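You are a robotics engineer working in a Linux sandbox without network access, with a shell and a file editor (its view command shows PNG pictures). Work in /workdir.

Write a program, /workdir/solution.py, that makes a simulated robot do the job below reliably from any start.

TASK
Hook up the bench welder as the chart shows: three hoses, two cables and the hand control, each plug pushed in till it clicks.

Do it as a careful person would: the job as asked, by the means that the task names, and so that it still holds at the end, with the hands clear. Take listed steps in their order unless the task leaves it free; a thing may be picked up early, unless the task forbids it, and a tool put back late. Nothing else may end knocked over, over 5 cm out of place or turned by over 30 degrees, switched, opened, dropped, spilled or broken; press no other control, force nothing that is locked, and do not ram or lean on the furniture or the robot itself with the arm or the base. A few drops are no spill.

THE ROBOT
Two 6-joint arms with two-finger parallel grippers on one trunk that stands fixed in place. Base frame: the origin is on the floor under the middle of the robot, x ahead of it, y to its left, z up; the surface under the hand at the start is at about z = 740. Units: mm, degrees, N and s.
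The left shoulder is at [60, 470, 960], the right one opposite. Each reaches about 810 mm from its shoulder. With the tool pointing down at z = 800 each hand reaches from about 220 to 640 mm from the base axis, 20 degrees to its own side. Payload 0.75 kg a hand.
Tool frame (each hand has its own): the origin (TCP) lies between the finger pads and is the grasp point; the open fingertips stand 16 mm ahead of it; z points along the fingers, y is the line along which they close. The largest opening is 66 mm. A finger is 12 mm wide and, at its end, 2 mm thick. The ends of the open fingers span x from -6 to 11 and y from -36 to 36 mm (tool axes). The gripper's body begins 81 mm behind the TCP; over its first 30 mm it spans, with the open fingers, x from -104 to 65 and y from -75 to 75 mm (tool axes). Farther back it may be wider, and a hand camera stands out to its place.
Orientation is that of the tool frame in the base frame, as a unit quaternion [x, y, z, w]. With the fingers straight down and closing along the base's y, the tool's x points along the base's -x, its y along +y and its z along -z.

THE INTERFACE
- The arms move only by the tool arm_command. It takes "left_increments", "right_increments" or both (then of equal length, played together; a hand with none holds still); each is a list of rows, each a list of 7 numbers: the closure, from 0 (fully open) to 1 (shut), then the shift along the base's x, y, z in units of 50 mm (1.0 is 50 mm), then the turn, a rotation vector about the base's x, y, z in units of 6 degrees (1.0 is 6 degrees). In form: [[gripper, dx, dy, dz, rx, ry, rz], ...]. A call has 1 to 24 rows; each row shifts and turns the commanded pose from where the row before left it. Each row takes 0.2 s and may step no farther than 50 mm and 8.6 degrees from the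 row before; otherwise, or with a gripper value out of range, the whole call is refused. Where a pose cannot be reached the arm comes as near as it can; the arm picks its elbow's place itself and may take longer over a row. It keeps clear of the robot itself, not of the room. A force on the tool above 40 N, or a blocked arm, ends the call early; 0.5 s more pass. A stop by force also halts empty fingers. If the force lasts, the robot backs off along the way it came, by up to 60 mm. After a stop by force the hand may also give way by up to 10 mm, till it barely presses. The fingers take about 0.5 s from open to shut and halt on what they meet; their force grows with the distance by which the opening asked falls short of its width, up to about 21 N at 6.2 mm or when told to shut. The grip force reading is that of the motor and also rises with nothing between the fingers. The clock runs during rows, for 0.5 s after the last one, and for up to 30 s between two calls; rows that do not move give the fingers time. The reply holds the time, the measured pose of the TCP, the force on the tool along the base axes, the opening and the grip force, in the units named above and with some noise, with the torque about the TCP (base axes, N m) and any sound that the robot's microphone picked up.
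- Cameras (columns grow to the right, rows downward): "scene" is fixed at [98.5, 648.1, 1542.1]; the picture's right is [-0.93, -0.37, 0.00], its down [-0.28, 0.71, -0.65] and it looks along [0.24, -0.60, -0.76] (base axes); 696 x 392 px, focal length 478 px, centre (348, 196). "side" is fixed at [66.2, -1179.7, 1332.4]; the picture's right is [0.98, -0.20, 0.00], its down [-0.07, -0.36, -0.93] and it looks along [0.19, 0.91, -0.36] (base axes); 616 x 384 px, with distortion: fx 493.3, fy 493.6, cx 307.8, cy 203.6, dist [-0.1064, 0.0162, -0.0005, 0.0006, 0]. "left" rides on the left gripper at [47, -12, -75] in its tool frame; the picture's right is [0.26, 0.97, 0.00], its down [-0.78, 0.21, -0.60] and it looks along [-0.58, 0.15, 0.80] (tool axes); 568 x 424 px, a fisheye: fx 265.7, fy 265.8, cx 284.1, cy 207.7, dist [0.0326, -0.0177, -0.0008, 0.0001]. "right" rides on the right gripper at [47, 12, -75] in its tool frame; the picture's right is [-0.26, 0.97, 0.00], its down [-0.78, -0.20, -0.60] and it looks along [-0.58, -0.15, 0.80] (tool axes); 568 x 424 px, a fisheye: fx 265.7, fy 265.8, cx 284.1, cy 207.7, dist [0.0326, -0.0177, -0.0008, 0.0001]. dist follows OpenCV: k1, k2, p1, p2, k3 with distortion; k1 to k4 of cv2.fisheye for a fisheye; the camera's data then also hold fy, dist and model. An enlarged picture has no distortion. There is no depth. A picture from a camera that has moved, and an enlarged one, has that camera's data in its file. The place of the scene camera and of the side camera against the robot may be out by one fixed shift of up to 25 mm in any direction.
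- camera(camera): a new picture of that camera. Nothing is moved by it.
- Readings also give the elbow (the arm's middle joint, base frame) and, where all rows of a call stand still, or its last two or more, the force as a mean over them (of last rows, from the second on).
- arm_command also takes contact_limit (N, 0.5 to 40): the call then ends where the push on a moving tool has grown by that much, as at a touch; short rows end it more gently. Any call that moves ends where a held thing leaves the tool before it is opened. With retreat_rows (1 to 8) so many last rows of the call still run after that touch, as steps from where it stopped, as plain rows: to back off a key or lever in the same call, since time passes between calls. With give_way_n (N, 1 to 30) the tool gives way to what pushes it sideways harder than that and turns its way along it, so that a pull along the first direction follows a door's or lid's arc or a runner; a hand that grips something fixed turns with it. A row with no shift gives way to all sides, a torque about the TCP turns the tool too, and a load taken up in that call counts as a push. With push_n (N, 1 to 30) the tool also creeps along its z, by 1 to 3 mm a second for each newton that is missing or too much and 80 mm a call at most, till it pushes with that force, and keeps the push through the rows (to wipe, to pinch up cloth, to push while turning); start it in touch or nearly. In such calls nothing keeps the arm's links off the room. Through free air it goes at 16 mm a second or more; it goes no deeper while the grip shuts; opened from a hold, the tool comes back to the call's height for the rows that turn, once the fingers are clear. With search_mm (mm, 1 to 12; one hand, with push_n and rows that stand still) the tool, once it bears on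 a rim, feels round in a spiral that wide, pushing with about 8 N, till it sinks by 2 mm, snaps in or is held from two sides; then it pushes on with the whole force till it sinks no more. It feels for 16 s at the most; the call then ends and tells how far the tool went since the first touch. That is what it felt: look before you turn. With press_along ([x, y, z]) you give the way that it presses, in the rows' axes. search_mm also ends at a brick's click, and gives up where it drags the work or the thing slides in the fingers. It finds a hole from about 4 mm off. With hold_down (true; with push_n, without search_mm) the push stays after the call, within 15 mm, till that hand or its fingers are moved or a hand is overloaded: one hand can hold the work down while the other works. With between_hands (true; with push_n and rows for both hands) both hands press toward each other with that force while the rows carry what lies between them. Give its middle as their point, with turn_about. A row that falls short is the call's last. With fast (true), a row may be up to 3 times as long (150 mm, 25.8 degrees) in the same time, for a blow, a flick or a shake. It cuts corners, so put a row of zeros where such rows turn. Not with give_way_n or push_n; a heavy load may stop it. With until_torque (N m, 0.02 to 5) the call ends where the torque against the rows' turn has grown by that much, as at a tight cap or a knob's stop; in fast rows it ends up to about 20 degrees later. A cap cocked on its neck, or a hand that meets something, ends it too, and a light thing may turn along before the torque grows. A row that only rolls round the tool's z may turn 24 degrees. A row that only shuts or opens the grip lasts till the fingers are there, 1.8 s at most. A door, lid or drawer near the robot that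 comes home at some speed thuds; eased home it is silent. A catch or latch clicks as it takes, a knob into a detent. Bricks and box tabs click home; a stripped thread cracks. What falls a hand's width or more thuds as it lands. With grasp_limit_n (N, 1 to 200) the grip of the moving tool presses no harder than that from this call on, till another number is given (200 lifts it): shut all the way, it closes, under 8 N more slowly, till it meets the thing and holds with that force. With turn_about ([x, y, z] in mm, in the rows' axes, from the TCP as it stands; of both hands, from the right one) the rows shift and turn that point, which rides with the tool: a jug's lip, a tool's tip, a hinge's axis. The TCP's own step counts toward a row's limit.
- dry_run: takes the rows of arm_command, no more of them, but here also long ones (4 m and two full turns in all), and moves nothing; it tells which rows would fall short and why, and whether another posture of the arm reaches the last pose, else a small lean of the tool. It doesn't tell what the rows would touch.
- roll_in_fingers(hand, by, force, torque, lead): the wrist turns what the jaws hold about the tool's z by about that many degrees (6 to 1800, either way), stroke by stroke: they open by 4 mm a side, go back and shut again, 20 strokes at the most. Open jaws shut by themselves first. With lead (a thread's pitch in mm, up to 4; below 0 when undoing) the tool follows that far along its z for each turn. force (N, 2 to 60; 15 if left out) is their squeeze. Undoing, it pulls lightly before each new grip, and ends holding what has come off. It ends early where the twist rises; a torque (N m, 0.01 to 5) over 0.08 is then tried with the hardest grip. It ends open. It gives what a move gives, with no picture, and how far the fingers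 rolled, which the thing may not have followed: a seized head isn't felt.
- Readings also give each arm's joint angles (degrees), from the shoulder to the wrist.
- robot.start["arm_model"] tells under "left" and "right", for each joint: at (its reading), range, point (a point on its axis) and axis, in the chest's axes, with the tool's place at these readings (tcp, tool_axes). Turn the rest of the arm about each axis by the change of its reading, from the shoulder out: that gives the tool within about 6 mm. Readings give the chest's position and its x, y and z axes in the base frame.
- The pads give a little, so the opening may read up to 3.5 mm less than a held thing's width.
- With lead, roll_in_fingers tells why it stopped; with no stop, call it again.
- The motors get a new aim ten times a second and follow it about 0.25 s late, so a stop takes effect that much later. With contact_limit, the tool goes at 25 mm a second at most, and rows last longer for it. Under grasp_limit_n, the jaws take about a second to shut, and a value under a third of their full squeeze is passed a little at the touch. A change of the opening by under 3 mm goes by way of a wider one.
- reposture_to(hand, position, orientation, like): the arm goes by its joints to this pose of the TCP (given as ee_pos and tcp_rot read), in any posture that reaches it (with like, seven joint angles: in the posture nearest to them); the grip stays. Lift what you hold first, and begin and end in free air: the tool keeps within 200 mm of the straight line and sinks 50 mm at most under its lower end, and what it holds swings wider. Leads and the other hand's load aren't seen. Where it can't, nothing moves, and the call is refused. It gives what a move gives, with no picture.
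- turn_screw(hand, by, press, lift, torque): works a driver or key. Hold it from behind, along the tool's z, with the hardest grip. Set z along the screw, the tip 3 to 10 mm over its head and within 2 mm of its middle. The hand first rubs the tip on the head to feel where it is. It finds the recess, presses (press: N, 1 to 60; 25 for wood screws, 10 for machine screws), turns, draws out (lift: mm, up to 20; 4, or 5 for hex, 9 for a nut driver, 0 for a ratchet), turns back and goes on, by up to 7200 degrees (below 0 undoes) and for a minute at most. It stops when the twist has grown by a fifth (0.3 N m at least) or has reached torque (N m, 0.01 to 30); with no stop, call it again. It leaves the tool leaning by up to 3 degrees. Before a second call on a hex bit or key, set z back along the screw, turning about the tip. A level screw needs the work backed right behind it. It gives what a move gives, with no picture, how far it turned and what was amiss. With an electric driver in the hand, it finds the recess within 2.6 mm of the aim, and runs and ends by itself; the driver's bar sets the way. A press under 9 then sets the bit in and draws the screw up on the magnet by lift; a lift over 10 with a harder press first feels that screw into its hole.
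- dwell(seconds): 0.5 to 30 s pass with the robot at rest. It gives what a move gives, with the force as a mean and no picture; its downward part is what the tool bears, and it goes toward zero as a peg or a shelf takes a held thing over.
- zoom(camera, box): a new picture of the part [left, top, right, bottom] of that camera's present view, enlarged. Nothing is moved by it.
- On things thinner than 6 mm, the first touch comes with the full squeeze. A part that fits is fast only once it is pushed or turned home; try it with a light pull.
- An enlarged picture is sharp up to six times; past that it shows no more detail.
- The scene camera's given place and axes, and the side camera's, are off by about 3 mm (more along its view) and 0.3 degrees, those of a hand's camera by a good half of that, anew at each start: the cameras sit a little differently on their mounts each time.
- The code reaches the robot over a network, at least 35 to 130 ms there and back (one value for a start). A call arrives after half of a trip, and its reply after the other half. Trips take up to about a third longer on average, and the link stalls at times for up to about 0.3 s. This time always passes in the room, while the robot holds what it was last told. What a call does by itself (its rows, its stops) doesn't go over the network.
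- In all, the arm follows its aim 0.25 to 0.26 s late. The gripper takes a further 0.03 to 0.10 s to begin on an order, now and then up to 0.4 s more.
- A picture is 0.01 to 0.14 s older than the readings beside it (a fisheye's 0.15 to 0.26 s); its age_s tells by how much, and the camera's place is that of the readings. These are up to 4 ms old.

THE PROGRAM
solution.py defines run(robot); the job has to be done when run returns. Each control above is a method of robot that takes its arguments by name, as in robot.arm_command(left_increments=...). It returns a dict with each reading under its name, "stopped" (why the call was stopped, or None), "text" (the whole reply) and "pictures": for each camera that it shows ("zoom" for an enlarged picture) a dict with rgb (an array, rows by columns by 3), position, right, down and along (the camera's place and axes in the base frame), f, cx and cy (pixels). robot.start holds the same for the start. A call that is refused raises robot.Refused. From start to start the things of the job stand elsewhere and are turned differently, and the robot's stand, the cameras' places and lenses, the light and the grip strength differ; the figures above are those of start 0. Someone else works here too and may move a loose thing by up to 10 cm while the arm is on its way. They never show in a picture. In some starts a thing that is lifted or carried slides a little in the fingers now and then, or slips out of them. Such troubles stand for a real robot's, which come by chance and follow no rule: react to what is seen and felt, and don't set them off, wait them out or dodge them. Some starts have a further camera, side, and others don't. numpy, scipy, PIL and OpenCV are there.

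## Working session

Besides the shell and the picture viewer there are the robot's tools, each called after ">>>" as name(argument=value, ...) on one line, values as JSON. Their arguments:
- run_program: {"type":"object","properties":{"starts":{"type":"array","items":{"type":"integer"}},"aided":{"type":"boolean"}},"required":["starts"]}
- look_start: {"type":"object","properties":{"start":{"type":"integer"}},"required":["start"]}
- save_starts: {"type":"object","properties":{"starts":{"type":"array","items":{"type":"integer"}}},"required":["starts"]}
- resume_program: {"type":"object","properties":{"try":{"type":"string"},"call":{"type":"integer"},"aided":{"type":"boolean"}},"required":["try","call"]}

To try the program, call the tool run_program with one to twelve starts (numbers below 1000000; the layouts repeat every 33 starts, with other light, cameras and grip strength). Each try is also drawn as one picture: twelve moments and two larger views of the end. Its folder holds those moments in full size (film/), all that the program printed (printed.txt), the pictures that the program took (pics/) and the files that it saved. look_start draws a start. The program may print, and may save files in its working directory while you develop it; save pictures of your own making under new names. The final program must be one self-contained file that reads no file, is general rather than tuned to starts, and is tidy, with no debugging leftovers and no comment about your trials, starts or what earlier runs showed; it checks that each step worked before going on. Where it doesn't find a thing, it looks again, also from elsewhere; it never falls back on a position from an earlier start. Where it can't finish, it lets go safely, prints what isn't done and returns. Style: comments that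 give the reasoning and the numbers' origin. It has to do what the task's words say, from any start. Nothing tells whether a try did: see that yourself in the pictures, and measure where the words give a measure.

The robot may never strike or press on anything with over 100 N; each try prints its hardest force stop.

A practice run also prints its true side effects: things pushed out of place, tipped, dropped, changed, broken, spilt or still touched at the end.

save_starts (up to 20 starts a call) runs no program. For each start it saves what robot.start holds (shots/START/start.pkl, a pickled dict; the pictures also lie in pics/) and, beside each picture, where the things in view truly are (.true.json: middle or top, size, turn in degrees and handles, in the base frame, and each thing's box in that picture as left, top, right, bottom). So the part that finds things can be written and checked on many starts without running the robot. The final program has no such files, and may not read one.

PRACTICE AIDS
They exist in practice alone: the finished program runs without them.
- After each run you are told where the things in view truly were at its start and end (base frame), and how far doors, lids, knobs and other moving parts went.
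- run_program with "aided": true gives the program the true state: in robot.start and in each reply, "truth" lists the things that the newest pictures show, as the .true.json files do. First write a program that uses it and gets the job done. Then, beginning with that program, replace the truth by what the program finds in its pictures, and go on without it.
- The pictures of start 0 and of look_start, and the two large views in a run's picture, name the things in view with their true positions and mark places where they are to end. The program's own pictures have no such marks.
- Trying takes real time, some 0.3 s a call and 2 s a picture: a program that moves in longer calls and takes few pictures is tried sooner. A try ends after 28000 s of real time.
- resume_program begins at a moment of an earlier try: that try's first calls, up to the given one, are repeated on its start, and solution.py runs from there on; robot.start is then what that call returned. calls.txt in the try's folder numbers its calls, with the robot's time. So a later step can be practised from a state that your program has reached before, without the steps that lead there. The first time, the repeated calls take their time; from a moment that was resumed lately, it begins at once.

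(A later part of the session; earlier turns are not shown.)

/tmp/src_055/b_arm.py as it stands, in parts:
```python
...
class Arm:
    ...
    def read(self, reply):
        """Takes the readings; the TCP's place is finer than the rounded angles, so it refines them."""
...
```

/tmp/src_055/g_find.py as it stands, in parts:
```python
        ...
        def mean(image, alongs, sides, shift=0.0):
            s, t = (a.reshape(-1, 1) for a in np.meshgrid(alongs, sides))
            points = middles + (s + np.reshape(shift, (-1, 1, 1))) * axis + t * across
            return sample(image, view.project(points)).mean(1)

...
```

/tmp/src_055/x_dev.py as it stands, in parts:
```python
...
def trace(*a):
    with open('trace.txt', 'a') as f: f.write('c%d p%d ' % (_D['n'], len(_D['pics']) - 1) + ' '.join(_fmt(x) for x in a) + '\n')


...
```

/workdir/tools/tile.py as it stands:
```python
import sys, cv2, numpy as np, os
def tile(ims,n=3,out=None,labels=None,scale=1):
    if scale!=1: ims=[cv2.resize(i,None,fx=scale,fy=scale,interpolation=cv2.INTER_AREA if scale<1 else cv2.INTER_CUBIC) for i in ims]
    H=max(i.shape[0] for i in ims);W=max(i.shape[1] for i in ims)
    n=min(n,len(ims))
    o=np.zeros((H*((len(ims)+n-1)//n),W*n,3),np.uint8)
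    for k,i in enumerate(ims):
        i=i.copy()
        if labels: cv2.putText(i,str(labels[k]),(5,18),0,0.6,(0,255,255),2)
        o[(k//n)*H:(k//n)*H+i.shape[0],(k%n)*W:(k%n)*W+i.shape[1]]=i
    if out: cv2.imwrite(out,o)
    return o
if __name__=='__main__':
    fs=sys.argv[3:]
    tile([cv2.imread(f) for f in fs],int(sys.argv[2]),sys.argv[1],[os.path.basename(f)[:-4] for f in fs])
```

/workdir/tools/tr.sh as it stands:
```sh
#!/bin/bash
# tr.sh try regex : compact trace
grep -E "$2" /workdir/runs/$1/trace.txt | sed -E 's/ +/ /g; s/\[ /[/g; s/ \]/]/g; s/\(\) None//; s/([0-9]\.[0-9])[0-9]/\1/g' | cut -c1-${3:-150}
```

```bash
cd /workdir && cat src/h_hold.py; cat src/b_arm.py
```

```text
# ---------------------------------------------------------------------------
# A plug in the hand, and bringing it home.
# ---------------------------------------------------------------------------
# The fingers lean 42 degrees: with less the gripper's body meets a tall panel, with more the camera meets the table.
PITCH = 42.0
LEVEL = tool_axes(0, PITCH)
FINGER_DROP = 20.0        # the fingertips' lowest corner under the TCP at that lean
FINGER_REACH = 15.5       # and their foremost corner ahead of it
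ENTERED = 4.3             # a pin that is caught on the hole's edge reads up to 3.3 mm deep


def box_round(middle, half):
    """Points round a box, for a picture to take in."""
    return middle + np.array([(i, j, k) for i in (-1, 0, 1) for j in (-1, 0, 1) for k in (-1, 1)]) * half


class Hold:
    """A plug in the fingers.  Its pose is counted in the hand's level frame: the TCP, with the axes
    that are the base's when the tool has the axes LEVEL."""

    def __init__(self, arm, shape, front, axis):
        self.arm, self.shape = arm, shape
        origin, axes = self.frame()
        # Shutting the fingers centres the plug between them and lines it up with them.
        self.front, self.axis = (front - origin) @ axes * [1, 0, 1], unit(axis @ axes * [1, 0, 1])

    def frame(self):
        p, r = self.arm.pose()
        return p, r @ LEVEL.T

    @property
    def tip(self):
        """The pin's tip in the tool's axes."""
        return (self.front + self.shape.pin * self.axis) @ LEVEL

    def feel(self, by_lead=False):
        """Checks by the opening that the plug's body, or else its lead or sleeve, is between the fingers."""
        width = 2 * self.shape.radius - 1.0       # the pads give by about 1 mm
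        if not (1.5 if by_lead else width - 2) < self.arm.opening < width + 2:
            raise Setback('the fingers do not hold the plug')

    def axes_for(self, socket, roll):
        """The tool's axes that point the plug into a socket."""
        return plug_axes(socket.inward) @ rot_x(roll) @ plug_axes(self.axis).T @ LEVEL

    def measure(self, ring, spread):
        """Fits the plug's pose to a new picture, which is returned with the plug and the fingers masked."""
        self.feel()
        origin, axes = self.frame()
        body = origin + axes @ (self.front - 0.7 * self.shape.body * self.axis)
        view = self.arm.picture(np.vstack([box_round(body, [4, 19, 19]), box_round(ring, [1, 20, 22])]), masked=1)
        # The second, wider search is for a plug that has slid or tipped in the fingers.
        near, far = (fit_plug(view.within(origin, axes), self.shape, self.front, self.axis, doubt)
                     for doubt in (spread, [6, 1, 4, 1, 10]))
        trace('   fits', near[0], near[1] * 57.3, near[2], far[0], far[1] * 57.3, far[2])  #DEV
        self.front, self.axis, support = far if far[2] > near[2] + 0.06 else near
        dev_plug(view.within(origin, axes), self.shape, self.front, self.axis, support)  #DEV
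        # Tipped up by over 9 degrees, or held too near its front, it would bring the hand against the panel.
        # Tipped down by over 22, it would bring the camera level with its lead.
        if support < 0.42 or not -0.38 < self.axis[2] < 0.16 or self.front[0] < FINGER_REACH + 1:
            raise Setback('the plug lies badly in the fingers')
        rims = [(s, *(r * c)) for s, r in self.shape.profile[:6] for c in circle(16)]
        view.cover(origin + (self.front + rims @ plug_axes(self.axis).T) @ axes.T)
        view.cover(self.arm.fingers()[1])
        return view


class Entry:
    """The way of a held plug into its socket.  Places are those of the pin's tip, counted from the
    middle of the hole: inward, sideways and up."""

    def __init__(self, hold, socket, roll):
        self.hold, self.arm, self.socket, self.roll = hold, hold.arm, socket, roll
        self.hole, self.axes = socket.place, plug_axes(socket.inward)
        self.snaps = self.arm.heard('snap')

    def clicked(self):
        return self.arm.heard('snap') > self.snaps

    def joints(self, *place):
        axes = self.hold.axes_for(self.socket, self.roll)
        return self.arm.joints_for(self.hole + self.axes @ place, axes, self.hold.tip)

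    def tip(self):
        return (self.arm.where(self.hold.tip) - self.hole) @ self.axes

    def press(self, place, force, wiggle=0.0):
        """Pushes with a force; a wiggle of so many N goes once round it to free a pin that has caught."""
        round_it = [force + wiggle * np.r_[0, c] for c in circle(12)] if wiggle else []
        self.arm.press(self.joints(*place), self.hold.tip, [self.axes @ f for f in [force, *round_it, force]])
        self.hold.feel()

    def sight(self, plug_doubt, ring_doubt):
        """Measures the plug and the ring in one picture, so that the camera's own errors cancel."""
        view = self.hold.measure(self.hole, plug_doubt)
        hole, rim = fit_ring(view, self.hole, self.socket.inward, ring_doubt)
        dev_ring(view, hole, self.socket.inward, rim)  #DEV
        trace('   ring', (hole - self.socket.place) @ self.axes, rim, 'tip', self.tip())  #DEV
        if rim > 0.12:
            self.hole = hole
        return rim > 0.12

    def enter(self):
        """Sets the pin into the hole, which takes it from 1.5 mm off."""
        arm = self.arm
        for tried, off in enumerate([(0, 0), (0, 0), (0, 0.8), (0, -0.8), (0.8, 0), (-0.8, 0)]):
            # From 20 mm out all joints go on one way, which takes up their play and tells their lag.
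            arm.follow([self.joints(-20, 0, 0)], free=not tried)
            arm.follow([self.joints(-11, 0, 0)], still=2)
            self.sight([0.7, 0.4, 0.7, 0.7, 1.5], [0.5, 1, 1])
            for depth in (-7, -3.5):
                arm.follow([self.joints(depth, *off)])
            near = self.tip()  #DEV
            for force, wiggle in ((4, 0), (5, 3)):
                self.press((4, *off), np.array([force, 0, 0]), wiggle)
                trace('enter', tried, wiggle, near, self.tip(), arm.force @ self.axes)  #DEV
                if self.tip()[0] > ENTERED:
                    return
                if self.tip()[0] < 1.5:           # flat on the ring: more force would only tip the plug
                    break
        raise Setback('the pin does not find the hole')

    def push(self):
        """Pushes ever harder till the latch clicks.  It takes some 12 N; the fingers slide at about 25."""
        sideways = np.zeros(2)
        for force in (4, 9, 14, 18, 21, 24):
            depth, *off = self.tip()
            # 3 N against each mm that the hand strays beyond the pin's play.
            sideways -= 3.0 * (off - np.clip(off, -0.8, 0.8))
            try:
                self.press((min(depth + 3, self.hold.shape.pin), 0, 0), np.r_[force, sideways], 4.0 * (force > 20))
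            except Setback:
                if not self.clicked():        # after the click, a stop only means that the plug is home
                    raise
            trace('push', force, sideways, self.tip() - [self.hold.shape.pin, 0, 0], self.arm.force @ self.axes)  #DEV
            if self.clicked():
                return
        raise Setback('the plug did not click')

# ---------------------------------------------------------------------------
# One arm.  Its joints are soft and stick, so each trails its command by
#     lag = sag + (way it last turned) * play.
# Both terms are learnt from every move (a Kalman filter for each joint) and are
# added to the next command.  The readings are the motors': the true angles are
# the readings plus an offset that the cameras find (see Bench).
# ---------------------------------------------------------------------------
FULL_OPENING = 66.0
AIM_SCATTER = np.array([0.14, 0.13, 0.12, 0.5, 0.2, 0.5])      # how unevenly each joint comes to rest
GIVE = np.array([0.8, 0.21, 0.2, 0.9, 0.4, 1.0])               # degrees that each joint yields per N m


class Setback(Exception):
    """A step didn't work out; the plug in hand is tried anew."""


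class Arm:
    def __init__(self, robot, hand):
        self.robot, self.hand = robot, hand
        self.offset = np.zeros(6)
        self.closure = 0.0
        self.sounds = []
        self.way = np.zeros(6)
        # Sag and play to begin with: gravity loads the shoulder and the elbow, which also stick the most.
        self.lag = np.array([[0.0, 0.17], [-0.7, 0.5], [-0.3, 0.4], [0.0, 0.35], [0.0, 0.25], [0.0, 0.25]])
        self.lag_cov = np.tile(np.diag([0.4 ** 2, 0.08 ** 2]), (6, 1, 1))
        self.lag_kept = None          # the lag as it was before a stop, for as long as the command is in doubt
        self.read(robot.start)
        self.aim = self.q.copy()
        first = robot.start['pictures'][hand]
        p, r = forward(hand, self.q)
        axes = Rotation.from_matrix(np.c_[first['right'], first['down'], first['along']]).as_matrix()
        self.mount = r.T @ (first['position'] - p), r.T @ axes
        self.mount_error = np.zeros(6)
        self.lens = first['f'], np.array([first['cx'], first['cy']]), np.array(first['rgb'].shape[1::-1])

    def read(self, reply):
        """Takes the readings; the TCP's place is finer than the rounded angles, so it refines them."""
        hand = self.hand
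        angles = np.delete(np.array(reply[hand + '_joint angles'], float), 2)
        self.q = bring_tcp(hand, angles, np.array(reply[hand + '_ee_pos'], float))
        self.opening = reply[hand + '_opening']
        self.force = np.array(reply.get(hand + '_mean force', reply[hand + '_contact_force']))  #DEV
        self.stopped = bool(reply['stopped']) or any('out of reach' in key for key in reply)      # either ends a call
        if reply.get('heard'):
            self.sounds.append(str(reply['heard']))

    def heard(self, sound):
        """How often a sound came while this arm was at work: a latch snaps as it takes and pops as it lets go."""
        return sum(sound in heard for heard in self.sounds)

    def pose(self):
        """The TCP's true place and axes, as well as they are known."""
        return forward(self.hand, self.q + self.offset)

    def where(self, point=TCP):
        p, r = self.pose()
        return p + r @ point

    def camera(self, q):
        """The true place and axes of the hand's camera at the readings q."""
        p, r = forward(self.hand, q + self.offset)
        return p + r @ (self.mount[0] + self.mount_error[:3]), r @ turn(self.mount_error[3:]) @ self.mount[1]

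    def fingers(self):
        """The corners of the two wedge-shaped fingers, first the one on the camera's side."""
        p, r = self.pose()
        wedge = np.array([(x, y + self.opening / 2 + 0.5, z) for xs, ys, z in
                          (((-6, 10.5), (0, 3), 16), ((-12, 18), (2, 28), -45)) for x in xs for y in ys])
        return [p + wedge * [1, side * SENSE[self.hand], 1] @ r.T for side in (1, -1)]

    def picture(self, points, masked=2):
        """An enlarged picture that takes in the given points, as far as they lie within 42 degrees of its axis."""
        place, axes = self.camera(self.q)
        f, centre, size = self.lens
        c = (points - place) @ axes
        pixels = f * np.arctan2(np.hypot(c[:, 0], c[:, 1]), c[:, 2])[:, None] * unit(c[:, :2])
        pixels = np.clip(centre + np.clip(pixels, -195, 195), 0, size)
        low = np.minimum(pixels.min(0), size - 100)
        box = [int(v) for v in (*low, *np.maximum(pixels.max(0), low + 100))]
        view = View(self.robot.zoom(camera=self.hand, box=box)['pictures']['zoom'], place, axes)
        for finger in self.fingers()[:masked]:
            view.cover(finger)
        dev_picture(self, view)  #DEV
        return view

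    def play_rows(self, aims, still):
        """Commands a series of joint angles, one row each, and then holds the last for so many rows."""
        aims = list(aims) + [aims[-1]] * still
        while aims:
            rows, (p0, r0) = [], forward(self.hand, self.aim)
            for p, r in (forward(self.hand, aim) for aim in aims[:24]):
                rows.append([self.closure, *map(float, (p - p0) / 50), *map(float, turn_between(r0, r) / 6)])
                p0, r0 = p, r
            self.read(self.robot.arm_command(**{self.hand + '_increments': rows}))
            if self.stopped:
                # The command is now about the measured pose; what it is off by is learnt as part of the sag.
                self.aim = self.q.copy()
                self.lag_kept = self.lag.copy() if self.lag_kept is None else self.lag_kept
                self.lag_cov[:, 0, 0] += 0.4 ** 2
                raise Setback('the arm was stopped')
            self.aim, aims = aims[:24][-1], aims[24:]

    def aim_for(self, goal, start):
        """The command that brings the joints from start to goal."""
        change = goal - start
        # A joint with next to nothing to do is parked inside its play, where it sticks.
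        self.way = np.where(np.abs(change) > 0.4 * AIM_SCATTER, np.sign(change), 0.0)
        return goal + self.lag[:, 0] + self.way * self.lag[:, 1]

    def follow(self, path, speed=10.0, still=1, free=True):
        """Goes through a list of joint readings at speed mm a row; free says that nothing will be touched."""
        if not np.isfinite(path).all():
            raise Setback('the place is out of reach')
        start, aims = self.q.copy(), [self.aim]
        for last, goal in zip([start] + path, path):
            aims += self.line(aims[-1], self.aim_for(goal, last), speed)
        self.play_rows(aims[1:], still)
        if free:
            self.learn(np.abs(self.q - start).max())

    def relax(self):
        """Stays where it is, but stops pressing."""
        self.follow([self.q], 25.0, free=False)

    def press(self, goal, point, forces):
        """Goes for the readings goal and, at a point of the tool, pushes with each of the forces in turn.

        The waist is four times as soft as the elbow, so merely aiming too deep would push askew
        and jam a pin.  Instead each joint's aim leads by what it yields under its share of the force."""
        levers = point_slopes(self.hand, goal + self.offset, point) / 1000 / np.radians(1)       # in m
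        unloaded, aims = self.aim_for(goal, self.q), [self.aim]
        for force in forces:
            aims += self.line(aims[-1], unloaded + GIVE * (levers @ force), 12.0)
        self.play_rows(aims[1:], 2)

    def line(self, q0, q1, speed):
        """Rows from q0 to q1: the wrist's joints turn evenly, which is safe near its singularity."""
        (p0, r0), (p1, r1) = forward(self.hand, q0), forward(self.hand, q1)
        count = int(max(np.linalg.norm(p1 - p0) / speed, np.linalg.norm(turn_between(r0, r1)) / 6,
                        np.abs(q1 - q0).max() / 10)) + 1
        while True:
            aims = [bring_tcp(self.hand, q0 + t * (q1 - q0), p0 + t * (p1 - p0)) for t in np.arange(1, count) / count]
            aims = [self.clear_of_body(aim) for aim in aims + [q1]]
            # A row may turn by 8.6 degrees at most.
            axes = [r0] + [forward(self.hand, q)[1] for q in aims]
            if max(np.linalg.norm(turn_between(a, b)) for a, b in zip(axes, axes[1:])) < 8 or count > 99:
                return aims
            count += 1 + count // 4

    def clear_of_body(self, q):
        """The nearest aim that the robot will follow: it cuts a call short where the arm would meet its own body."""
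        x, y, z = forward(self.hand, q)[0]
        nearest = STAND[0] - max(0, z - STAND[1])
        q = bring_tcp(self.hand, q, np.array([max(x, nearest), y, z]))
        q[2] = min(q[2], FOLDED)
        return q

    def learn(self, travel):
        """Updates sag and play from where the joints came to rest, leaving out any that was held back."""
        self.lag_cov[:, 0, 0] += (0.01 * travel) ** 2 + 0.01 ** 2      # the sag changes with the posture
        self.lag_cov[:, 1, 1] += (0.002 * travel) ** 2
        for i in np.flatnonzero(self.way * (np.abs(self.aim - self.q) < 3)):
            h = np.array([1.0, self.way[i]])
            gain = self.lag_cov[i] @ h / (h @ self.lag_cov[i] @ h + AIM_SCATTER[i] ** 2)
            self.lag[i] += gain * (self.aim[i] - self.q[i] - h @ self.lag[i])
            self.lag_cov[i] -= np.outer(gain, h @ self.lag_cov[i])
        self.lag[:, 1] = np.clip(self.lag[:, 1], 0.1, 1.2)

    def joints_for(self, goal, axes, point=TCP):
        """The readings at which a point of the tool truly lies at goal."""
        return inverse(self.hand, goal - axes @ point, axes) - self.offset

    def nudge(self, goal, axes, speed=10.0, free=True):
        """Straight to a true pose of the TCP."""
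        self.follow([self.joints_for(goal, axes)], speed, free=free)

    def grip(self, opening):
        """Opens or shuts the fingers; three rows and the call's pause give them the time."""
        self.closure = float(np.clip(1 - opening / FULL_OPENING, 0, 1))
        self.play_rows([self.aim], 3)

    def reposture(self, q):
        """To the readings q by the robot's own joint move, which also makes the commanded pose known."""
        p, r = forward(self.hand, q)
        like = [float(a) for a in np.insert(q, 2, 0.0)]
        self.read(self.robot.reposture_to(hand=self.hand, position=p.tolist(), like=like,
                                          orientation=Rotation.from_matrix(r).as_quat().tolist()))
        self.aim = self.q.copy() if self.stopped else q.copy()

    def regain_command(self):
        """After a stop, makes the commanded pose known again by a short joint move up and back."""
        if self.lag_kept is not None:
            self.lag, self.lag_kept, self.way = self.lag_kept, None, np.zeros(6)
            goal = forward(self.hand, self.q)[0] + [-10, 0, 25]
            self.reposture(self.clear_of_body(bring_tcp(self.hand, self.q, goal)))
```

```bash
cd /workdir && awk '/^c(43[89]|4[4-9][0-9]|50[0-9]|60[1-9]|6[1-3][0-9]) /' runs/056_start893/trace.txt | grep -v ' plug ' | sed -E 's/([0-9]\.[0-9])[0-9]+/\1/g; s/ +/ /g' | cut -c1-200 | head -90; sed -n 255,292p src/i_job.py; cat tools/pics.py; ls runs/056_start893/film
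```

```text
c438 p75 EVENT pop None
c444 p76 inspect yellow PLUS [ 0.1 -0.5 1.2] 0.2 hole [-2.5 -4.5 -5.7] empty False DONE
c446 p77 inspect grey REMOTE [-1.9 -2.4 -1.3] 0.2 hole [-0.1 -1.0 3.8] empty True OPEN
c448 p78 inspect black MINUS [-10.4 -3.6 0.7] 0.1 hole [ 0.4 -0.8 2.6] empty True OPEN
c451 p79 inspect green GAS [-0.7 -0.2 0.0] 0.7 hole [-4.3 -8.2 1.4] empty False DONE
c453 p80 inspect green GAS [-0.0 0.0 -0.1] 0.7 hole [ 0. -1.5 1.4] empty False DONE
c455 p81 inspect black POWER [-0.4 -0.1 -0.6] 0.6 hole [-0.1 -1.5 1.7 ] empty False DONE
c457 p82 inspect red HOT [-0.1 0.0 -0.0] 0.7 hole [-0.1 -1.5 1.5] empty False DONE
c459 p83 inspect blue COLD [-0.7 0.0 -0.1] 0.7 hole [-0.5 -1.3 1.6] empty False DONE
c461 p84 inspect blue SUPPLY [-0.3 -0. 0.1] 0.7 hole [-0.2 -0.9 0.9] empty False DONE
c463 p85 inspect red RETURN [-1.7 -0.1 0.3] 0.7 hole [-0.2 -0.2 0.6] empty False DONE
c463 p85 ===== black MINUS try 1 [580.9 -36.6 795. ]
c466 p86 inspect black MINUS [-11.1 -3.4 0.2 ] 0.1 hole [ 0.3 -0.9 2.9] empty True OPEN
c468 p87 plan 8.5 right 0 3 0
c471 p88 close black [ 506.8 -114.3 748.5 ] -22.1 -0.6 support 0.7
c472 p88 down 18 [-1.8 3.4 16.5]
c473 p88 down 7.5 [-0.8 0.0 7.3]
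c474 p88 down -1.5 [-1.0 -0.4 -2.4]
c474 p88 touch [-1.0 -0.4 -2.4] [-7.3 -8.3 4. ]
c476 p88 shut [-1.4 -0.5 -2.5] [ 2.6 2.7 -0.4] 20.4 [28.6 0. -7. ]
c477 p88 depth 13.3
c479 p89 fits [28. -0.2 -7.1] [57.3 -0.6 -0.1] 0.6 [28.1 0.1 -7.3] [57.3 0.0 -0.2] 0.6
c479 p89 ring [-0.7 -3.5 7.1] 0.0 tip [-20.5 5.8 -14.7]
c479 p89 SETBACK the socket does not show
c481 p89 lay down [ 506.8 -114.3 748.5 ] [511.2 -14.4 750.8] [111.0 111.8 112.5]
c486 p89 ===== black MINUS try 2 [580.9 -36.6 795. ]
c489 p90 inspect black MINUS [-9.8 -3.3 0.2] 0.0 hole [-0.7 -0.9 3.7] empty True OPEN
c491 p91 plan 8.5 right 0 0 0
c494 p92 close black [515.1 -4.4 747.8] 13.3 -0.6 support 0.6
c495 p92 down 18 [ 1.6 -0.0 20.5]
c496 p92 down 7.5 [1.7 0.2 8.7]
c497 p92 down -1.5 [ 0.6 -0.1 -0.3]
c497 p92 touch [ 0.6 -0.1 -0.3] [-5.2 -8.2 4.8]
c499 p92 shut [-0.7 0.5 -0.8] [ 4.9 8.0 -0.4] 20.2 [25.0 -0. -8.7]
c500 p92 depth 11.6
c502 p93 fits [25.1 -0.2 -8.5] [57.3 -0.4 0.1] 0.6 [25.1 -0.2 -8.5] [57.3 -0.3 0.1] 0.6
c502 p93 ring [-0.0 -3.2 6.1] 0.0 tip [-21.0 8.8 -12.9]
c502 p93 SETBACK the socket does not show
c504 p93 lay down [515.1 -4.4 747.8] [441.1 18.9 750.8] [146.5 157.4 166.8]
c509 p93 ===== black MINUS try 3 [580.9 -36.6 795. ]
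c601 p109 ===== grey REMOTE try 4 [578.4 -94.5 795. ]
c604 p110 inspect grey REMOTE [ 0.0 -1.1 -0.6] 0.1 hole [-0.7 -0.8 3.9] empty True OPEN
c606 p111 plan 0.0 right 0 0 0
c609 p112 close grey [497.2 -56.3 746.8] -1.5 0.0 support 0.7
c610 p112 down 18 [-0.6 0.8 18.4]
c611 p112 down 7.5 [0.1 0.6 7.4]
c612 p112 down -1.5 [0.5 1.0 0.0]
c612 p112 touch [0.5 1.0 0.0] [-5.2 -6.5 3.8]
c614 p112 shut [0.6 0.8 0.2] [ 0.5 0.1 -0.1] 16.4 [ 20.8 -0. -11.5 ]
c615 p112 depth 8.5
c617 p113 fits [ 20.7 0.1 -11.7] [57.3 0.0 -0.1] 0.5 [ 21.6 -0.5 -13.8] [57.1 -1.0 -3.4] 0.5
c617 p113 ring [ -1.9 -10.2 -2.8 ] 0.3 tip [-16.5 7.8 -9.3]
c620 p114 fits [ 20.7 0.1 -11.5] [57.3 -0.0 0.1] 0.6 [ 20.7 0.3 -11.5] [57.3 0.2 0.1 ] 0.6
c620 p114 ring [ -1.6 -10.0 -2.6] 0.2 tip [-11.4 1.4 0.2]
c623 p114 enter 0 0 [-4.4 0.4 -1.0] [ 4.3 -0.7 -0.1] [-11.1 -8.6 1.9]
c624 p114 push 4 [0. 0.] [-4.9 -0.6 -0.2] [-13.2 -10.3 2.9]
c625 p114 push 9 [0. 0.] [-3.4 -0.6 -0.5] [-16.2 -7.2 3.1]
c626 p114 push 14 [0. 0.] [-2.2 -0.7 -0.6 ] [-22.0 -9.1 1.9]
c627 p114 EVENT snap None
c627 p114 push 18 [0. 0.] [ 1.3 -0.8 -0.6] [-20.6 -5.3 -0.8]
c633 p115 inspect grey REMOTE [-0.5 -2.1 -2.0] 0.2 hole [-1.2 -0.8 4.2] empty False DONE
c635 p116 inspect yellow WORK [ 1.1 -0.1 -1.1] 0.6 hole [-0.4 -2.9 -1.7] empty False DONE
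c637 p117 inspect yellow PLUS [-6.9 -0.2 1.0] 0.3 hole [ 0.9 -4.2 2.9] empty False DONE
c639 p118 inspect grey REMOTE [-3.5 -1.0 -1.7] 0.2 hole [ 0.5 -1.7 3.7] empty False DONE

    def inspect(self, end):
        """Looks at the end's socket and notes whether it is done.  Returns the pose of a plug that is part way in."""
        socket, shape, inward = end.socket, end.shape, end.socket.inward
        place, axes = socket.place - 56 * inward + 48 * UP, tool_axes(yaw_of(inward), PITCH + 4)
        arm = min(self.arms.values(), key=lambda a: self.cost(a, place, axes, WIDE_OPEN) + 25 * (a is not self.busy))
        self.hover(self.use(arm.hand), arm.joints_for(place, axes))
        view = arm.picture(box_round(socket.place - 15 * inward, [25, 40, 30]))
        holes = [view.place + view.axes @ ring.middle for ring in find_rings(view)]
        empty = any(np.linalg.norm(hole - socket.place) < 15 for hole in holes)
        hole = fit_ring(view, socket.place, inward, [1.5, 2, 2])[0]
        fits = [fit_plug(view, shape, hole - out * inward, inward, [3, 0.7, 1, 1.5, 1 + out / 3]) for out in (0, 7)]
        front, axis, support = max(fits, key=lambda fit: fit[2])
        dev_plug(view, shape, front, axis, support)  #DEV
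        # Short of its latch a plug stands out by 4 mm or more.  But seen only 25 degrees off its axis, an error of
        # 2 mm across the picture makes 5 mm along it: so the limit is wider unless a latch was heard to let go.
        stands_out = support > 0.4 and (hole - front) @ inward > (3.5 if self.pops() > end.pops else 7.0)
        end.done = end.clicked = end.clicked and not empty and not stands_out
        trace('inspect', end.colour, socket.label, (front - hole) @ plug_axes(socket.inward), support, 'hole', hole - socket.place, 'empty', empty, 'DONE' if end.done else 'OPEN')  #DEV
        return None if end.done or empty or support < 0.4 else (front, axis)

    # -- one plug -----------------------------------------------------------
    def grasp_opening(self, end, swing, roll):
        """Wider for a hand that comes askew, and narrow for a rolled one, whose lower finger meets the table early.
        Later tries vary it, in case a finger came down on a neighbour."""
        return 2 * end.shape.radius + (8 if roll else (14, 8, 22)[end.tries % 3]) + 0.5 * abs(swing)

    def plan_entry(self, arm, end, tip, axes_for):
        """The cost and the roll about the plug's axis that is easiest on the arm."""
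        tips = [end.socket.place + depth * end.socket.inward for depth in (-15, end.shape.pin - 3)]
        options = []
        for roll in range(-30, 31, 6):
            axes = axes_for(roll)
            cost = max(self.cost(arm, place - axes @ tip, axes, 2 * end.shape.radius) for place in tips)
            options.append((cost + 0.8 * abs(roll), roll))
        return min(options)

    def plan_grasp(self, end, front, axis):
import sys,cv2
sys.path.insert(0,'/workdir/tools')
from tile import tile
import glob
d=glob.glob(f'/workdir/runs/*{sys.argv[1]}')[0]; ids=[]
for a in sys.argv[2].split(','):
    ids+=list(range(int(a.split('-')[0]),int(a.split('-')[-1])+1))
ims=[(i,cv2.imread(f'{d}/d{i:03d}.jpg')) for i in ids]; ims=[x for x in ims if x[1] is not None]
n=int(sys.argv[3]) if len(sys.argv)>3 else 5
tile([x[1] for x in ims],n,'/workdir/v/a.png',[x[0] for x in ims],min(1,1500/568/min(n,len(ims))))
00_0s.png
01_37s.png
02_92s.png
03_130s.png
04_211s.png
05_297s.png
06_459s.png
07_634s.png
08_786s.png
09_919s.png
10_1132s.png
11_1283s.png
```

```bash
cd /workdir && cat src/d_ring.py src/e_bench.py
```

```text
# ---------------------------------------------------------------------------
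# A socket is a black hole in a coloured ring on a white, upright panel.
# Each point of the ring's rim gives a plane through the camera that touches the
# ring; these planes are linear in the ring's middle.
# ---------------------------------------------------------------------------
RING = 17.0                       # outer radius, the same on every socket
TABLE = 740.0                     # as the task gives it
SOCKET_HEIGHT = TABLE + 55.0      # all four units have their sockets at one height


def circle(count):
    a = np.linspace(0, 2 * np.pi, count, endpoint=False)
    return np.c_[np.cos(a), np.sin(a)]


def ellipse_points(ellipse, count):
    """Points of an OpenCV ellipse and its outward normals."""
    middle, size, angle = ellipse
    axes = rot_z(angle)[:2, :2].T
    return middle + circle(count) * size / 2 @ axes, unit(circle(count) / size @ axes)


def off_ellipse(ellipse, pixels):
    middle, size, angle = ellipse
    return (np.linalg.norm((pixels - middle) @ rot_z(angle)[:2, :2] / size * 2, axis=1) - 1) * np.mean(size) / 2


def rim_steps(view, pixels, normals, level):
    """How clearly each pixel lies on a step from the ring's colour (2.5 px in) to a white above level (2.5 px out).

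    In bright light a grey ring is as white as the panel, and only its thin, dark border (1 px in) shows."""
    inner, border, outer = (sample(view.smooth, pixels + k * normals) for k in (-2.5, -1.0, 2.5))
    white = (outer > level).all(-1) & (outer.min(-1) > 0.6 * outer.max(-1))       # 0.6 allows for a colour cast
    return np.clip(1 - np.minimum(inner, border).min(-1) / (outer.min(-1) + 1), 0, 0.4) * white * view.shows(pixels)


def seek_rim(view, pixels, normals, level, reach):
    """The rim's pixels near those given (the steepest rise towards white), and which of them are clear."""
    steps = np.arange(-reach - 1, reach + 1.1, 0.25)
    whiteness = sample(view.smooth, pixels[:, None] + steps[:, None] * normals[:, None]).min(-1)
    rise = whiteness[:, 4:] - whiteness[:, :-4]
    steps = steps[2:-2]
    weight = np.maximum(rise - 0.6 * rise.max(1, keepdims=True), 0)
    weight *= np.abs(steps - steps[rise.argmax(1), None]) < 2
    found = pixels + (weight @ steps / (weight.sum(1) + 1e-9))[:, None] * normals
    inside = (rise.argmax(1) > 0) & (rise.argmax(1) < len(steps) - 1)
    return found, inside & (rim_steps(view, found, normals, level) > 0.1)


def touching_planes(view, pixels, normals):
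    """The planes' normals in the camera's axes, pointing away from the ring."""
    return unit(np.c_[normals, -(normals * view.rays(pixels)[:, :2]).sum(1)])


def plane_gaps(planes, middle, facing):
    """By how many mm a ring juts through each plane (all in the camera's axes)."""
    return planes @ middle + RING * np.sqrt(1 - (planes @ facing) ** 2)


class Ring:
    """A ring as one picture shows it.  Its colour is taken against the panel's, which takes out the light."""

    def __init__(self, view, planes, colour, hole):
        self.planes = planes
        facing = heading(0) @ view.axes              # the panels face the robot within about 20 degrees
        self.middle = np.linalg.lstsq(planes, -plane_gaps(planes, np.zeros(3), facing), rcond=None)[0]
        self.pixels_per_mm = view.f / np.linalg.norm(self.middle)
        if colour.min() > 0.62 * colour.max():
            self.kind = 'wide' if hole > 0.315 else 'grey'      # holes of 0.345 and 0.287 of the ring's width
        else:
            self.kind = ('red', 'green', 'blue')[colour.argmax()]
        self.socket = None


def find_rings(view):
    """The empty sockets of which at least 60 % of the rim show."""
    value = view.smooth.max(2)
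    dark = np.uint8(value < 0.42 * cv2.morphologyEx(value, cv2.MORPH_CLOSE, np.ones((71, 71), np.uint8)))
    rings = []
    for contour in cv2.findContours(dark, cv2.RETR_LIST, cv2.CHAIN_APPROX_NONE)[0]:
        if not 12 <= len(contour) <= 260:
            continue
        middle, size, angle = hole = cv2.fitEllipse(contour)
        if not 3 < min(size) <= max(size) < 2 * min(size) or not view.shows(np.array(middle)):
            continue
        ragged = np.abs(off_ellipse(hole, contour[:, 0])).max() > 0.9 + 0.04 * size[0]
        if ragged or not dark[int(middle[1]), int(middle[0])]:
            continue
        size = np.add(size, 1.0)                     # the contour runs through the last dark pixels
        colour = np.median(sample(view.smooth, ellipse_points((middle, 2 * size, angle), 36)[0]), 0)
        # A small hole's shape says little about the ring's, so several squeezes are tried with each size.
        squeezed = [np.sqrt(size.prod()) * np.array([k, 1 / k]) for k in np.linspace(0.75, 1.0, 8)]
        guesses = [(middle, s * k, angle) for s in squeezed for k in np.geomspace(2.4, 6.2, 28)]
        pixels, normals = (np.array(a) for a in zip(*(ellipse_points(e, 24) for e in guesses)))
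        ellipse = guesses[rim_steps(view, pixels, normals, 0.8 * colour).mean(1).argmax()]
        for reach, slack in ((3 + 0.05 * max(ellipse[1]), 2.0), (3.0, 0.8), (1.5, 0.5)):
            pixels, normals = ellipse_points(ellipse, 72)
            pixels, clear = seek_rim(view, pixels, normals, 0.8 * colour, reach)
            good = clear
            for tolerance in (3 * slack, slack):
                if good.sum() >= 30:
                    ellipse = cv2.fitEllipse(np.float32(pixels[good]))
                    good = clear & (np.abs(off_ellipse(ellipse, pixels)) < tolerance)
            if good.sum() < 30:
                break
        width = np.sqrt(np.prod(ellipse[1]))
        if good.sum() >= 44 and np.linalg.norm(np.subtract(ellipse[0], middle)) < 0.04 * width:
            planes = touching_planes(view, pixels[good], normals[good])
            white = np.median(sample(view.smooth, (pixels + 2.5 * normals)[good]), 0)
            rings.append(Ring(view, planes, colour / white, np.sqrt(size.prod()) / width))
    return rings


def fit_ring(view, middle, inward, spread):
    """The middle of a partly hidden ring near the given one, and the share of its rim that was found.

    spread is the doubt about its place: inward, sideways and up."""
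    axes = np.array([inward, np.cross(UP, inward), UP])
    spread, spokes = np.asarray(spread, float), circle(120) @ axes[1:]
    pixels = view.project(middle + RING * spokes)
    normals = unit(np.roll(pixels, 1, 0) - np.roll(pixels, -1, 0))[:, ::-1] * [1, -1]
    normals *= np.sign(normals[0] @ (pixels[0] - view.project(middle)))
    level = 0.55 * np.percentile(sample(view.smooth, view.project(middle + 1.3 * RING * spokes)).min(-1), 92)
    change = np.zeros(3)
    for share in (1.0, 0.4, 0.15):
        guesses = change + share * spread * SCATTER[:, :3]
        steps = rim_steps(view, view.project((middle + guesses @ axes)[:, None] + RING * spokes), normals, level)
        change = guesses[np.argmax(steps.mean(1) - 0.001 * ((guesses / spread) ** 2).sum(1))]
    for reach in (4.0, 2.5, 2.0):
        pixels, clear = seek_rim(view, view.project(middle + change @ axes + RING * spokes), normals, level, reach)
        planes = touching_planes(view, pixels[clear], normals[clear])
        slopes = planes @ view.axes.T @ axes.T
        gaps = plane_gaps(planes, (middle - view.place) @ view.axes, inward @ view.axes)
        for _ in range(4):
            weight = 0.5 / (0.08 ** 2 + (gaps + slopes @ change) ** 2)       # a rim is found within 0.08 mm
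            change = -np.linalg.solve(slopes.T * weight @ slopes + np.diag(spread ** -2.0), slopes.T * weight @ gaps)
    return middle + change @ axes, np.sum(np.abs(gaps + slopes @ change) < 0.15) / len(spokes)


# ---------------------------------------------------------------------------
# The bench: where the four units stand.  The rings also serve to calibrate the
# arms, so the units' poses, the joints' offsets and the cameras' mounts are
# fitted together to all the rings seen so far.
# ---------------------------------------------------------------------------
# Each unit's width with its feet, the spacing of its sockets, and those from left to right as its panel names them.
UNITS = {
    'water cooler': (156.0, 62.0, [('RETURN', 'red'), ('SUPPLY', 'blue')]),
    'torch block': (290.0, 60.0, [('COLD', 'blue'), ('HOT', 'red'), ('POWER', 'grey'), ('GAS', 'green')]),
    'welder': (236.0, 58.0, [('GAS', 'green'), ('MINUS', 'grey'), ('REMOTE', 'wide'), ('PLUS', 'grey')]),
    'earth block': (130.0, 0.0, [('WORK', 'grey')]),
}
OFFSET_SD = np.array([1.5, 1.5, 1.5, 2.0, 2.0, 4.0])       # the readings are out by 2 to 6 degrees in all
MOUNT_SD = np.array([1.7, 1.7, 1.7, 0.2, 0.2, 0.2])        # a good half of 3 mm and 0.3 degrees
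SLACK_SD = np.full(6, 0.15)                                # the part of the offsets that changes with the posture


class Unit:
    def __init__(self, name, width, spacing, sockets):
        self.name, self.width, self.spacing = name, width, spacing
        self.pose = None                                   # x, y of the middle of its sockets, and yaw
        self.sockets = [Socket(self, label, kind, ((len(sockets) - 1) / 2 - k) * spacing)
                        for k, (label, kind) in enumerate(sockets)]


class Socket:
    def __init__(self, owner, label, kind, shift):
        self.unit, self.label, self.kind, self.shift = owner, label, kind, shift

    def __str__(self):
        return f"the {self.unit.name}'s {self.label} socket"

    @property
    def inward(self):
        return heading(self.unit.pose[2])

    @property
    def place(self):
        x, y, yaw = self.unit.pose
        return np.array([x, y, SOCKET_HEIGHT]) + self.shift * heading(yaw + 90)


class Sighting:
    """The rings of one picture."""

    def __init__(self, arm, rings):
        self.arm, self.q, self.rings = arm, arm.q.copy(), rings
        self.slack = np.zeros(6)

    def place_of(self, ring):
        place, axes = self.arm.camera(self.q + self.slack)
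        return place + axes @ ring.middle

    def misfit(self):
        """The rims' errors in units of their scatter."""
        place, axes = self.arm.camera(self.q + self.slack)
        errors = []
        for ring in self.rings:
            if ring.socket:
                gaps = plane_gaps(ring.planes, (ring.socket.place - place) @ axes, ring.socket.inward @ axes)
                # Blur widens or narrows a whole rim alike, so its mean gap counts for little.
                errors.append((gaps - 0.9 * gaps.mean()) * ring.pixels_per_mm / 0.3)
        return np.concatenate(errors)


class Bench:
    def __init__(self, arms):
        self.arms = arms
        self.units = {name: Unit(name, *row) for name, row in UNITS.items()}
        self.sightings = []

    def socket(self, name, label):
        return next(socket for socket in self.units[name].sockets if socket.label == label)

    def sockets(self):
        """The sockets whose places are known."""
        return [socket for u in self.units.values() if u.pose is not None for socket in u.sockets]

    def clearance(self, points):
        """How far each point lies in front of the units or beside them, seen from above."""
        gaps = [np.maximum(-c[:, 0], np.abs(c[:, 1]) - u.width / 2) for u in self.units.values() if u.pose is not None
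                for c in [(points - u.pose * [1, 1, 0]) @ rot_z(u.pose[2])]]
        return np.min(gaps, 0) if gaps else np.full(len(points), np.inf)

    def note(self, arm, view):
        """Adds the rings that a picture shows."""
        sighting = Sighting(arm, find_rings(view))
        sighting.rings = [r for r in sighting.rings if abs(sighting.place_of(r)[2] - SOCKET_HEIGHT) < 45]
        self.sightings.append(sighting)
        self.name_pairs(sighting)
        self.adjust()
        if self.name_singles():
            self.adjust()

    def name_pairs(self, sighting):
        """Two rings side by side tell which they are: no pair of kinds occurs twice."""
        rings = sorted(sighting.rings, key=lambda ring: -sighting.place_of(ring)[1])
        for left, right in zip(rings, rings[1:]):
            gap = np.linalg.norm(sighting.place_of(left) - sighting.place_of(right))
            for u in self.units.values():
                for a, b in zip(u.sockets, u.sockets[1:]):
                    # With a hidden ring between them they would be two spacings apart.
                    if (a.kind, b.kind) == (left.kind, right.kind) and 0.5 < gap / u.spacing < 1.5:
                        left.socket, right.socket = a, b
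                        if u.pose is None:
                            u.pose = sighting.place_of(left) * [1, 1, 0] - [0, a.shift, 0]

    def name_singles(self):
        """Names lone rings by the units already placed; the lone grey one right of the welder is WORK."""
        welder, earth = self.units['welder'], self.units['earth block']
        named = False
        for sighting in self.sightings:
            for ring in (r for r in sighting.rings if not r.socket):
                place = sighting.place_of(ring)
                if earth.pose is None and welder.pose is not None and ring.kind == 'grey':
                    if place[1] < welder.sockets[-1].place[1] - 50:
                        earth.pose = place * [1, 1, 0]
                for socket in self.sockets():
                    if socket.kind == ring.kind and np.linalg.norm((socket.place - place) * [0.5, 1, 0.5]) < 20:
                        ring.socket, named = socket, True
        return named

    def adjust(self):
        """Gauss-Newton steps on all the unknowns, which are changed in place."""
        sightings = [s for s in self.sightings if any(ring.socket for ring in s.rings)]
        blocks = [(a.offset, OFFSET_SD) for a in self.arms] + [(a.mount_error, MOUNT_SD) for a in self.arms]
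        blocks += [(u.pose, np.array([1e4, 1e4, 15.0])) for u in self.units.values() if u.pose is not None]
        blocks += [(s.slack, SLACK_SD) for s in sightings]
        ends = np.cumsum([len(values) for values, _ in blocks])
        index = {id(values): np.arange(end - len(values), end) for (values, _), end in zip(blocks, ends)}
        prior = np.concatenate([sd ** -2.0 for _, sd in blocks])
        for _ in range(8):
            normal, pull = np.diag(prior), -prior * np.concatenate([values for values, _ in blocks])
            for s in sightings:
                used = [s.arm.offset, s.arm.mount_error, s.slack]
                used += [u.pose for u in {ring.socket.unit for ring in s.rings if ring.socket}]
                misfit, rows = s.misfit(), []
                for values in used:
                    for k in range(len(values)):
                        values[k] += 1e-3
                        rows.append((s.misfit() - misfit) / 1e-3)
                        values[k] -= 1e-3
                rows, at = np.array(rows), np.concatenate([index[id(values)] for values in used])
                normal[np.ix_(at, at)] += rows @ rows.T
                pull[at] -= rows @ misfit
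            step = np.linalg.solve(normal, pull)
            for values, _ in blocks:
                values += step[index[id(values)]]
            if np.abs(step).max() < 0.3:
                break
```

```bash
cd /workdir && python3 tools/pics.py 056_start893 68,69,72,75,78,89 3
```

```text
(no output)
```

View /workdir/v/a.png

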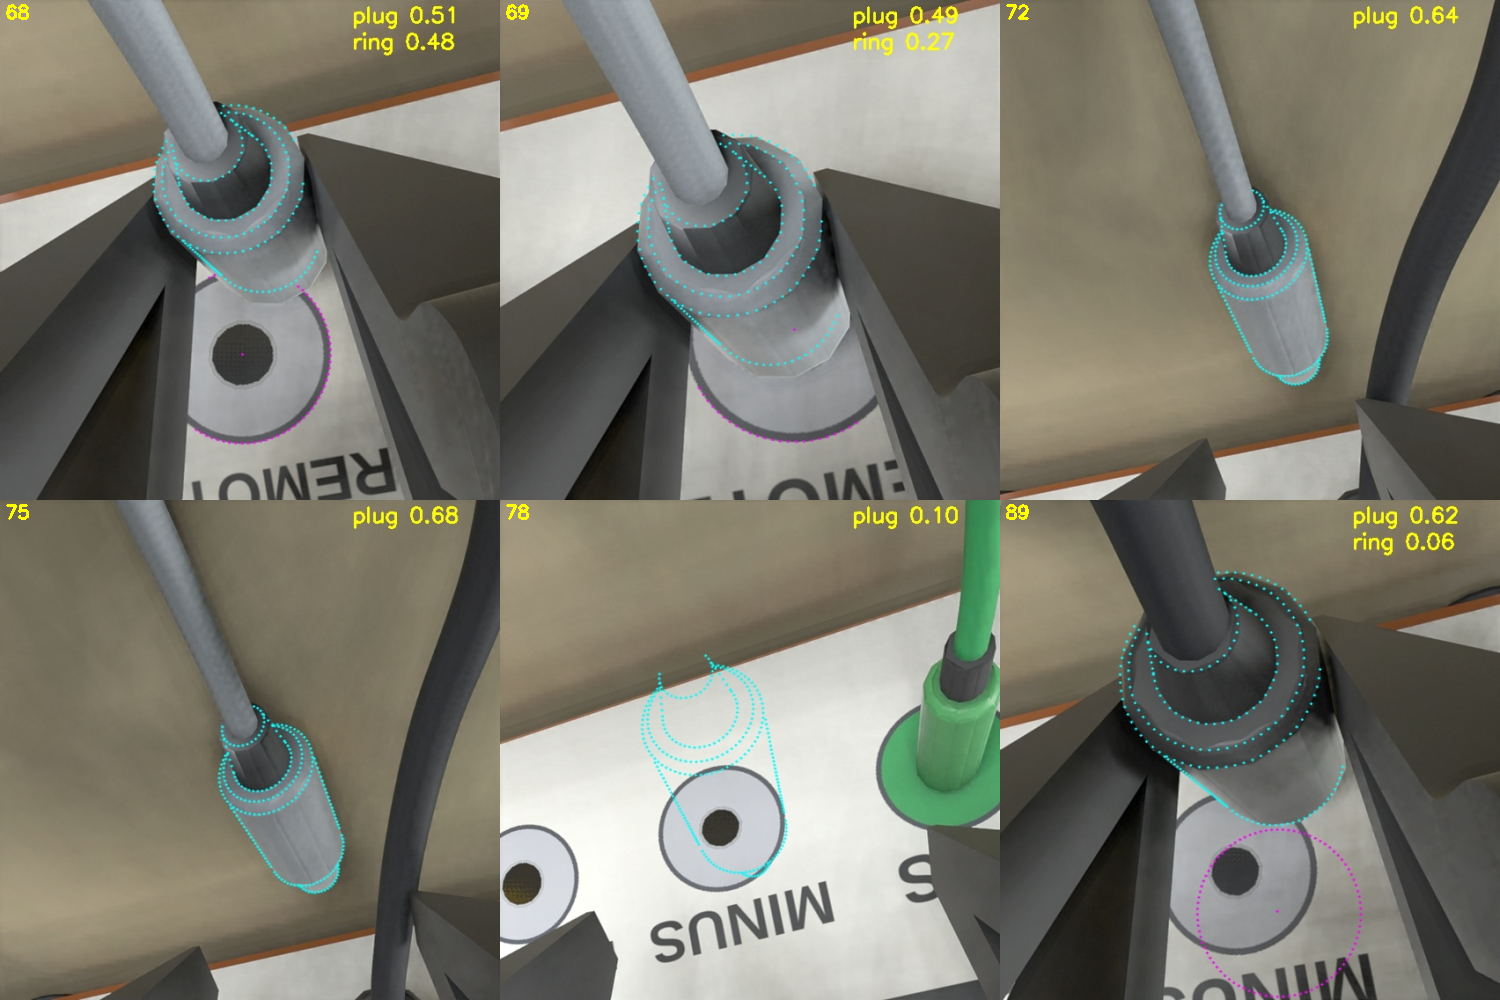

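```bash
cd /workdir && cat > /tmp/st.py <<'EOF'
import glob,re,collections,numpy as np
F=collections.Counter(); S=[]; setb=collections.Counter(); rings=[]
num=lambda s:[float(x) for x in re.findall(r'-?\d+\.?\d*(?:e-?\d+)?',s)]
for f in sorted(glob.glob('runs/0[45]*/trace.txt')):
    L=open(f).read().split('\n'); col=None
    for i,l in enumerate(L):
        if '=====' in l: col=l.split()[3]
        if 'SETBACK' in l: setb[l.split('SETBACK')[1].strip()]+=1
        if 'EVENT snap' in l and ' push ' in L[i+1]:
            v=num(L[i+1].split('push')[1]); F[v[0]]+=1; S.append(v+[col=='grey'])
        if ' ring ' in l:
            v=num(l.split('ring')[1]); rings.append((max(abs(v[1]),abs(v[2])),v[3],f))
print(sorted(F.items())); print(setb.most_common())
S=np.array(S); print(len(S)); 
for f in sorted(F): 
    s=S[S[:,0]==f]; print(f,len(s),'side',np.percentile(np.hypot(s[:,1],s[:,2]),[50,90,100]).round(1),'grey',s[:,-1].mean().round(2))
r=np.array([x[0] for x in rings if '893' not in x[2]]); print(np.percentile(r,[50,90,99,99.9,100]))
print([x for x in sorted(rings,reverse=True) if '893' not in x[2]][:12])
EOF
python3 /tmp/st.py; for s in 872 905 938 971 891 892 894 895 896 898 899; do echo "== $s"; tools/tr.sh 056_start$s 'SETBACK|OVER|lay down|EVENT.*(pop|thud|force)' 150 | head -20; done
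```

```text
[(9.0, 6), (14.0, 449), (18.0, 559), (21.0, 33)]
[('the hand came down on something', 57), ('the plug was not found', 50), ('the arm was stopped', 43), ('in recovery the arm was stopped', 24), ('the plug lies out of reach', 23), ('the plug lies badly in the fingers', 17), ('the socket does not show', 16), ('the fingers came down on something', 12), ('the fingers do not hold the plug', 12), ('the pin does not find the hole', 5), ('the plug is no longer where it lay', 4), ('the plug lies too near a unit', 2), ('the place is out of reach', 1)]
1047
9.0 6 side [0.  1.8 3.3] grey 0.67
14.0 449 side [ 0.   1.3 16. ] grey 0.15
18.0 559 side [ 0.   2.5 16.8] grey 0.03
21.0 33 side [0.4 5.5 9. ] grey 0.18
[1.2     2.134   2.62    5.32584 6.89   ]
[(6.89, 0.07, 'runs/055_start839/trace.txt'), (6.31, 0.08, 'runs/049_start476/trace.txt'), (5.43, 0.07, 'runs/049_start476/trace.txt'), (4.87, 0.09, 'runs/049_start476/trace.txt'), (3.72, 0.05, 'runs/049_start476/trace.txt'), (3.09, 0.07, 'runs/049_start476/trace.txt'), (2.95, 0.38, 'runs/045_start674/trace.txt'), (2.81, 0.31, 'runs/040_start338/trace.txt'), (2.81, 0.19, 'runs/056_start905/trace.txt'), (2.8, 0.23, 'runs/043_start509/trace.txt'), (2.79, 0.23, 'runs/040_start335/trace.txt'), (2.78, 0.28, 'runs/045_start674/trace.txt')]
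== 872
c209 p51 SETBACK the plug was not found
c219 p56 OVER black MINUS [461.8 -217.3 747.7] -146.5 -1.0
c230 p58 lay down [461.1 -216.7 749.8] [446.4 -196.5 750.8] [49.8 51.4 55.3]
== 905
c281 p58 OVER grey REMOTE [448. -281.4 746.8] -309.6 1.0
c292 p60 lay down [447.8 -282.2 746.9] [448.3 -232.2 748.8] [65.4 67.5 69.7]
== 938
== 971
c211 p51 OVER black MINUS [470.7 -225.2 746.6] -149.2 -1.0
c222 p53 lay down [465.3 -222.6 749.0] [450.8 -182.4 750.8] [71.3 177.8 1053.0]
== 891
== 892
c142 p32 SETBACK the plug lies badly in the fingers
c144 p32 lay down [383.0 199.0 748.5] [398.0 199.0 747.8] [56.9 57.7 57.9]
== 894
c45 p18 SETBACK the plug was not found
c230 p51 SETBACK the arm was stopped
== 895
== 896
c130 p29 SETBACK the fingers do not hold the plug
c131 p29 SETBACK in recovery the arm was stopped
c273 p53 EVENT thud stopped in row 8 (right hand): the held thing left the tool; the commanded pose is now the measured one
c273 p53 SETBACK the arm was stopped
== 898
== 899
```

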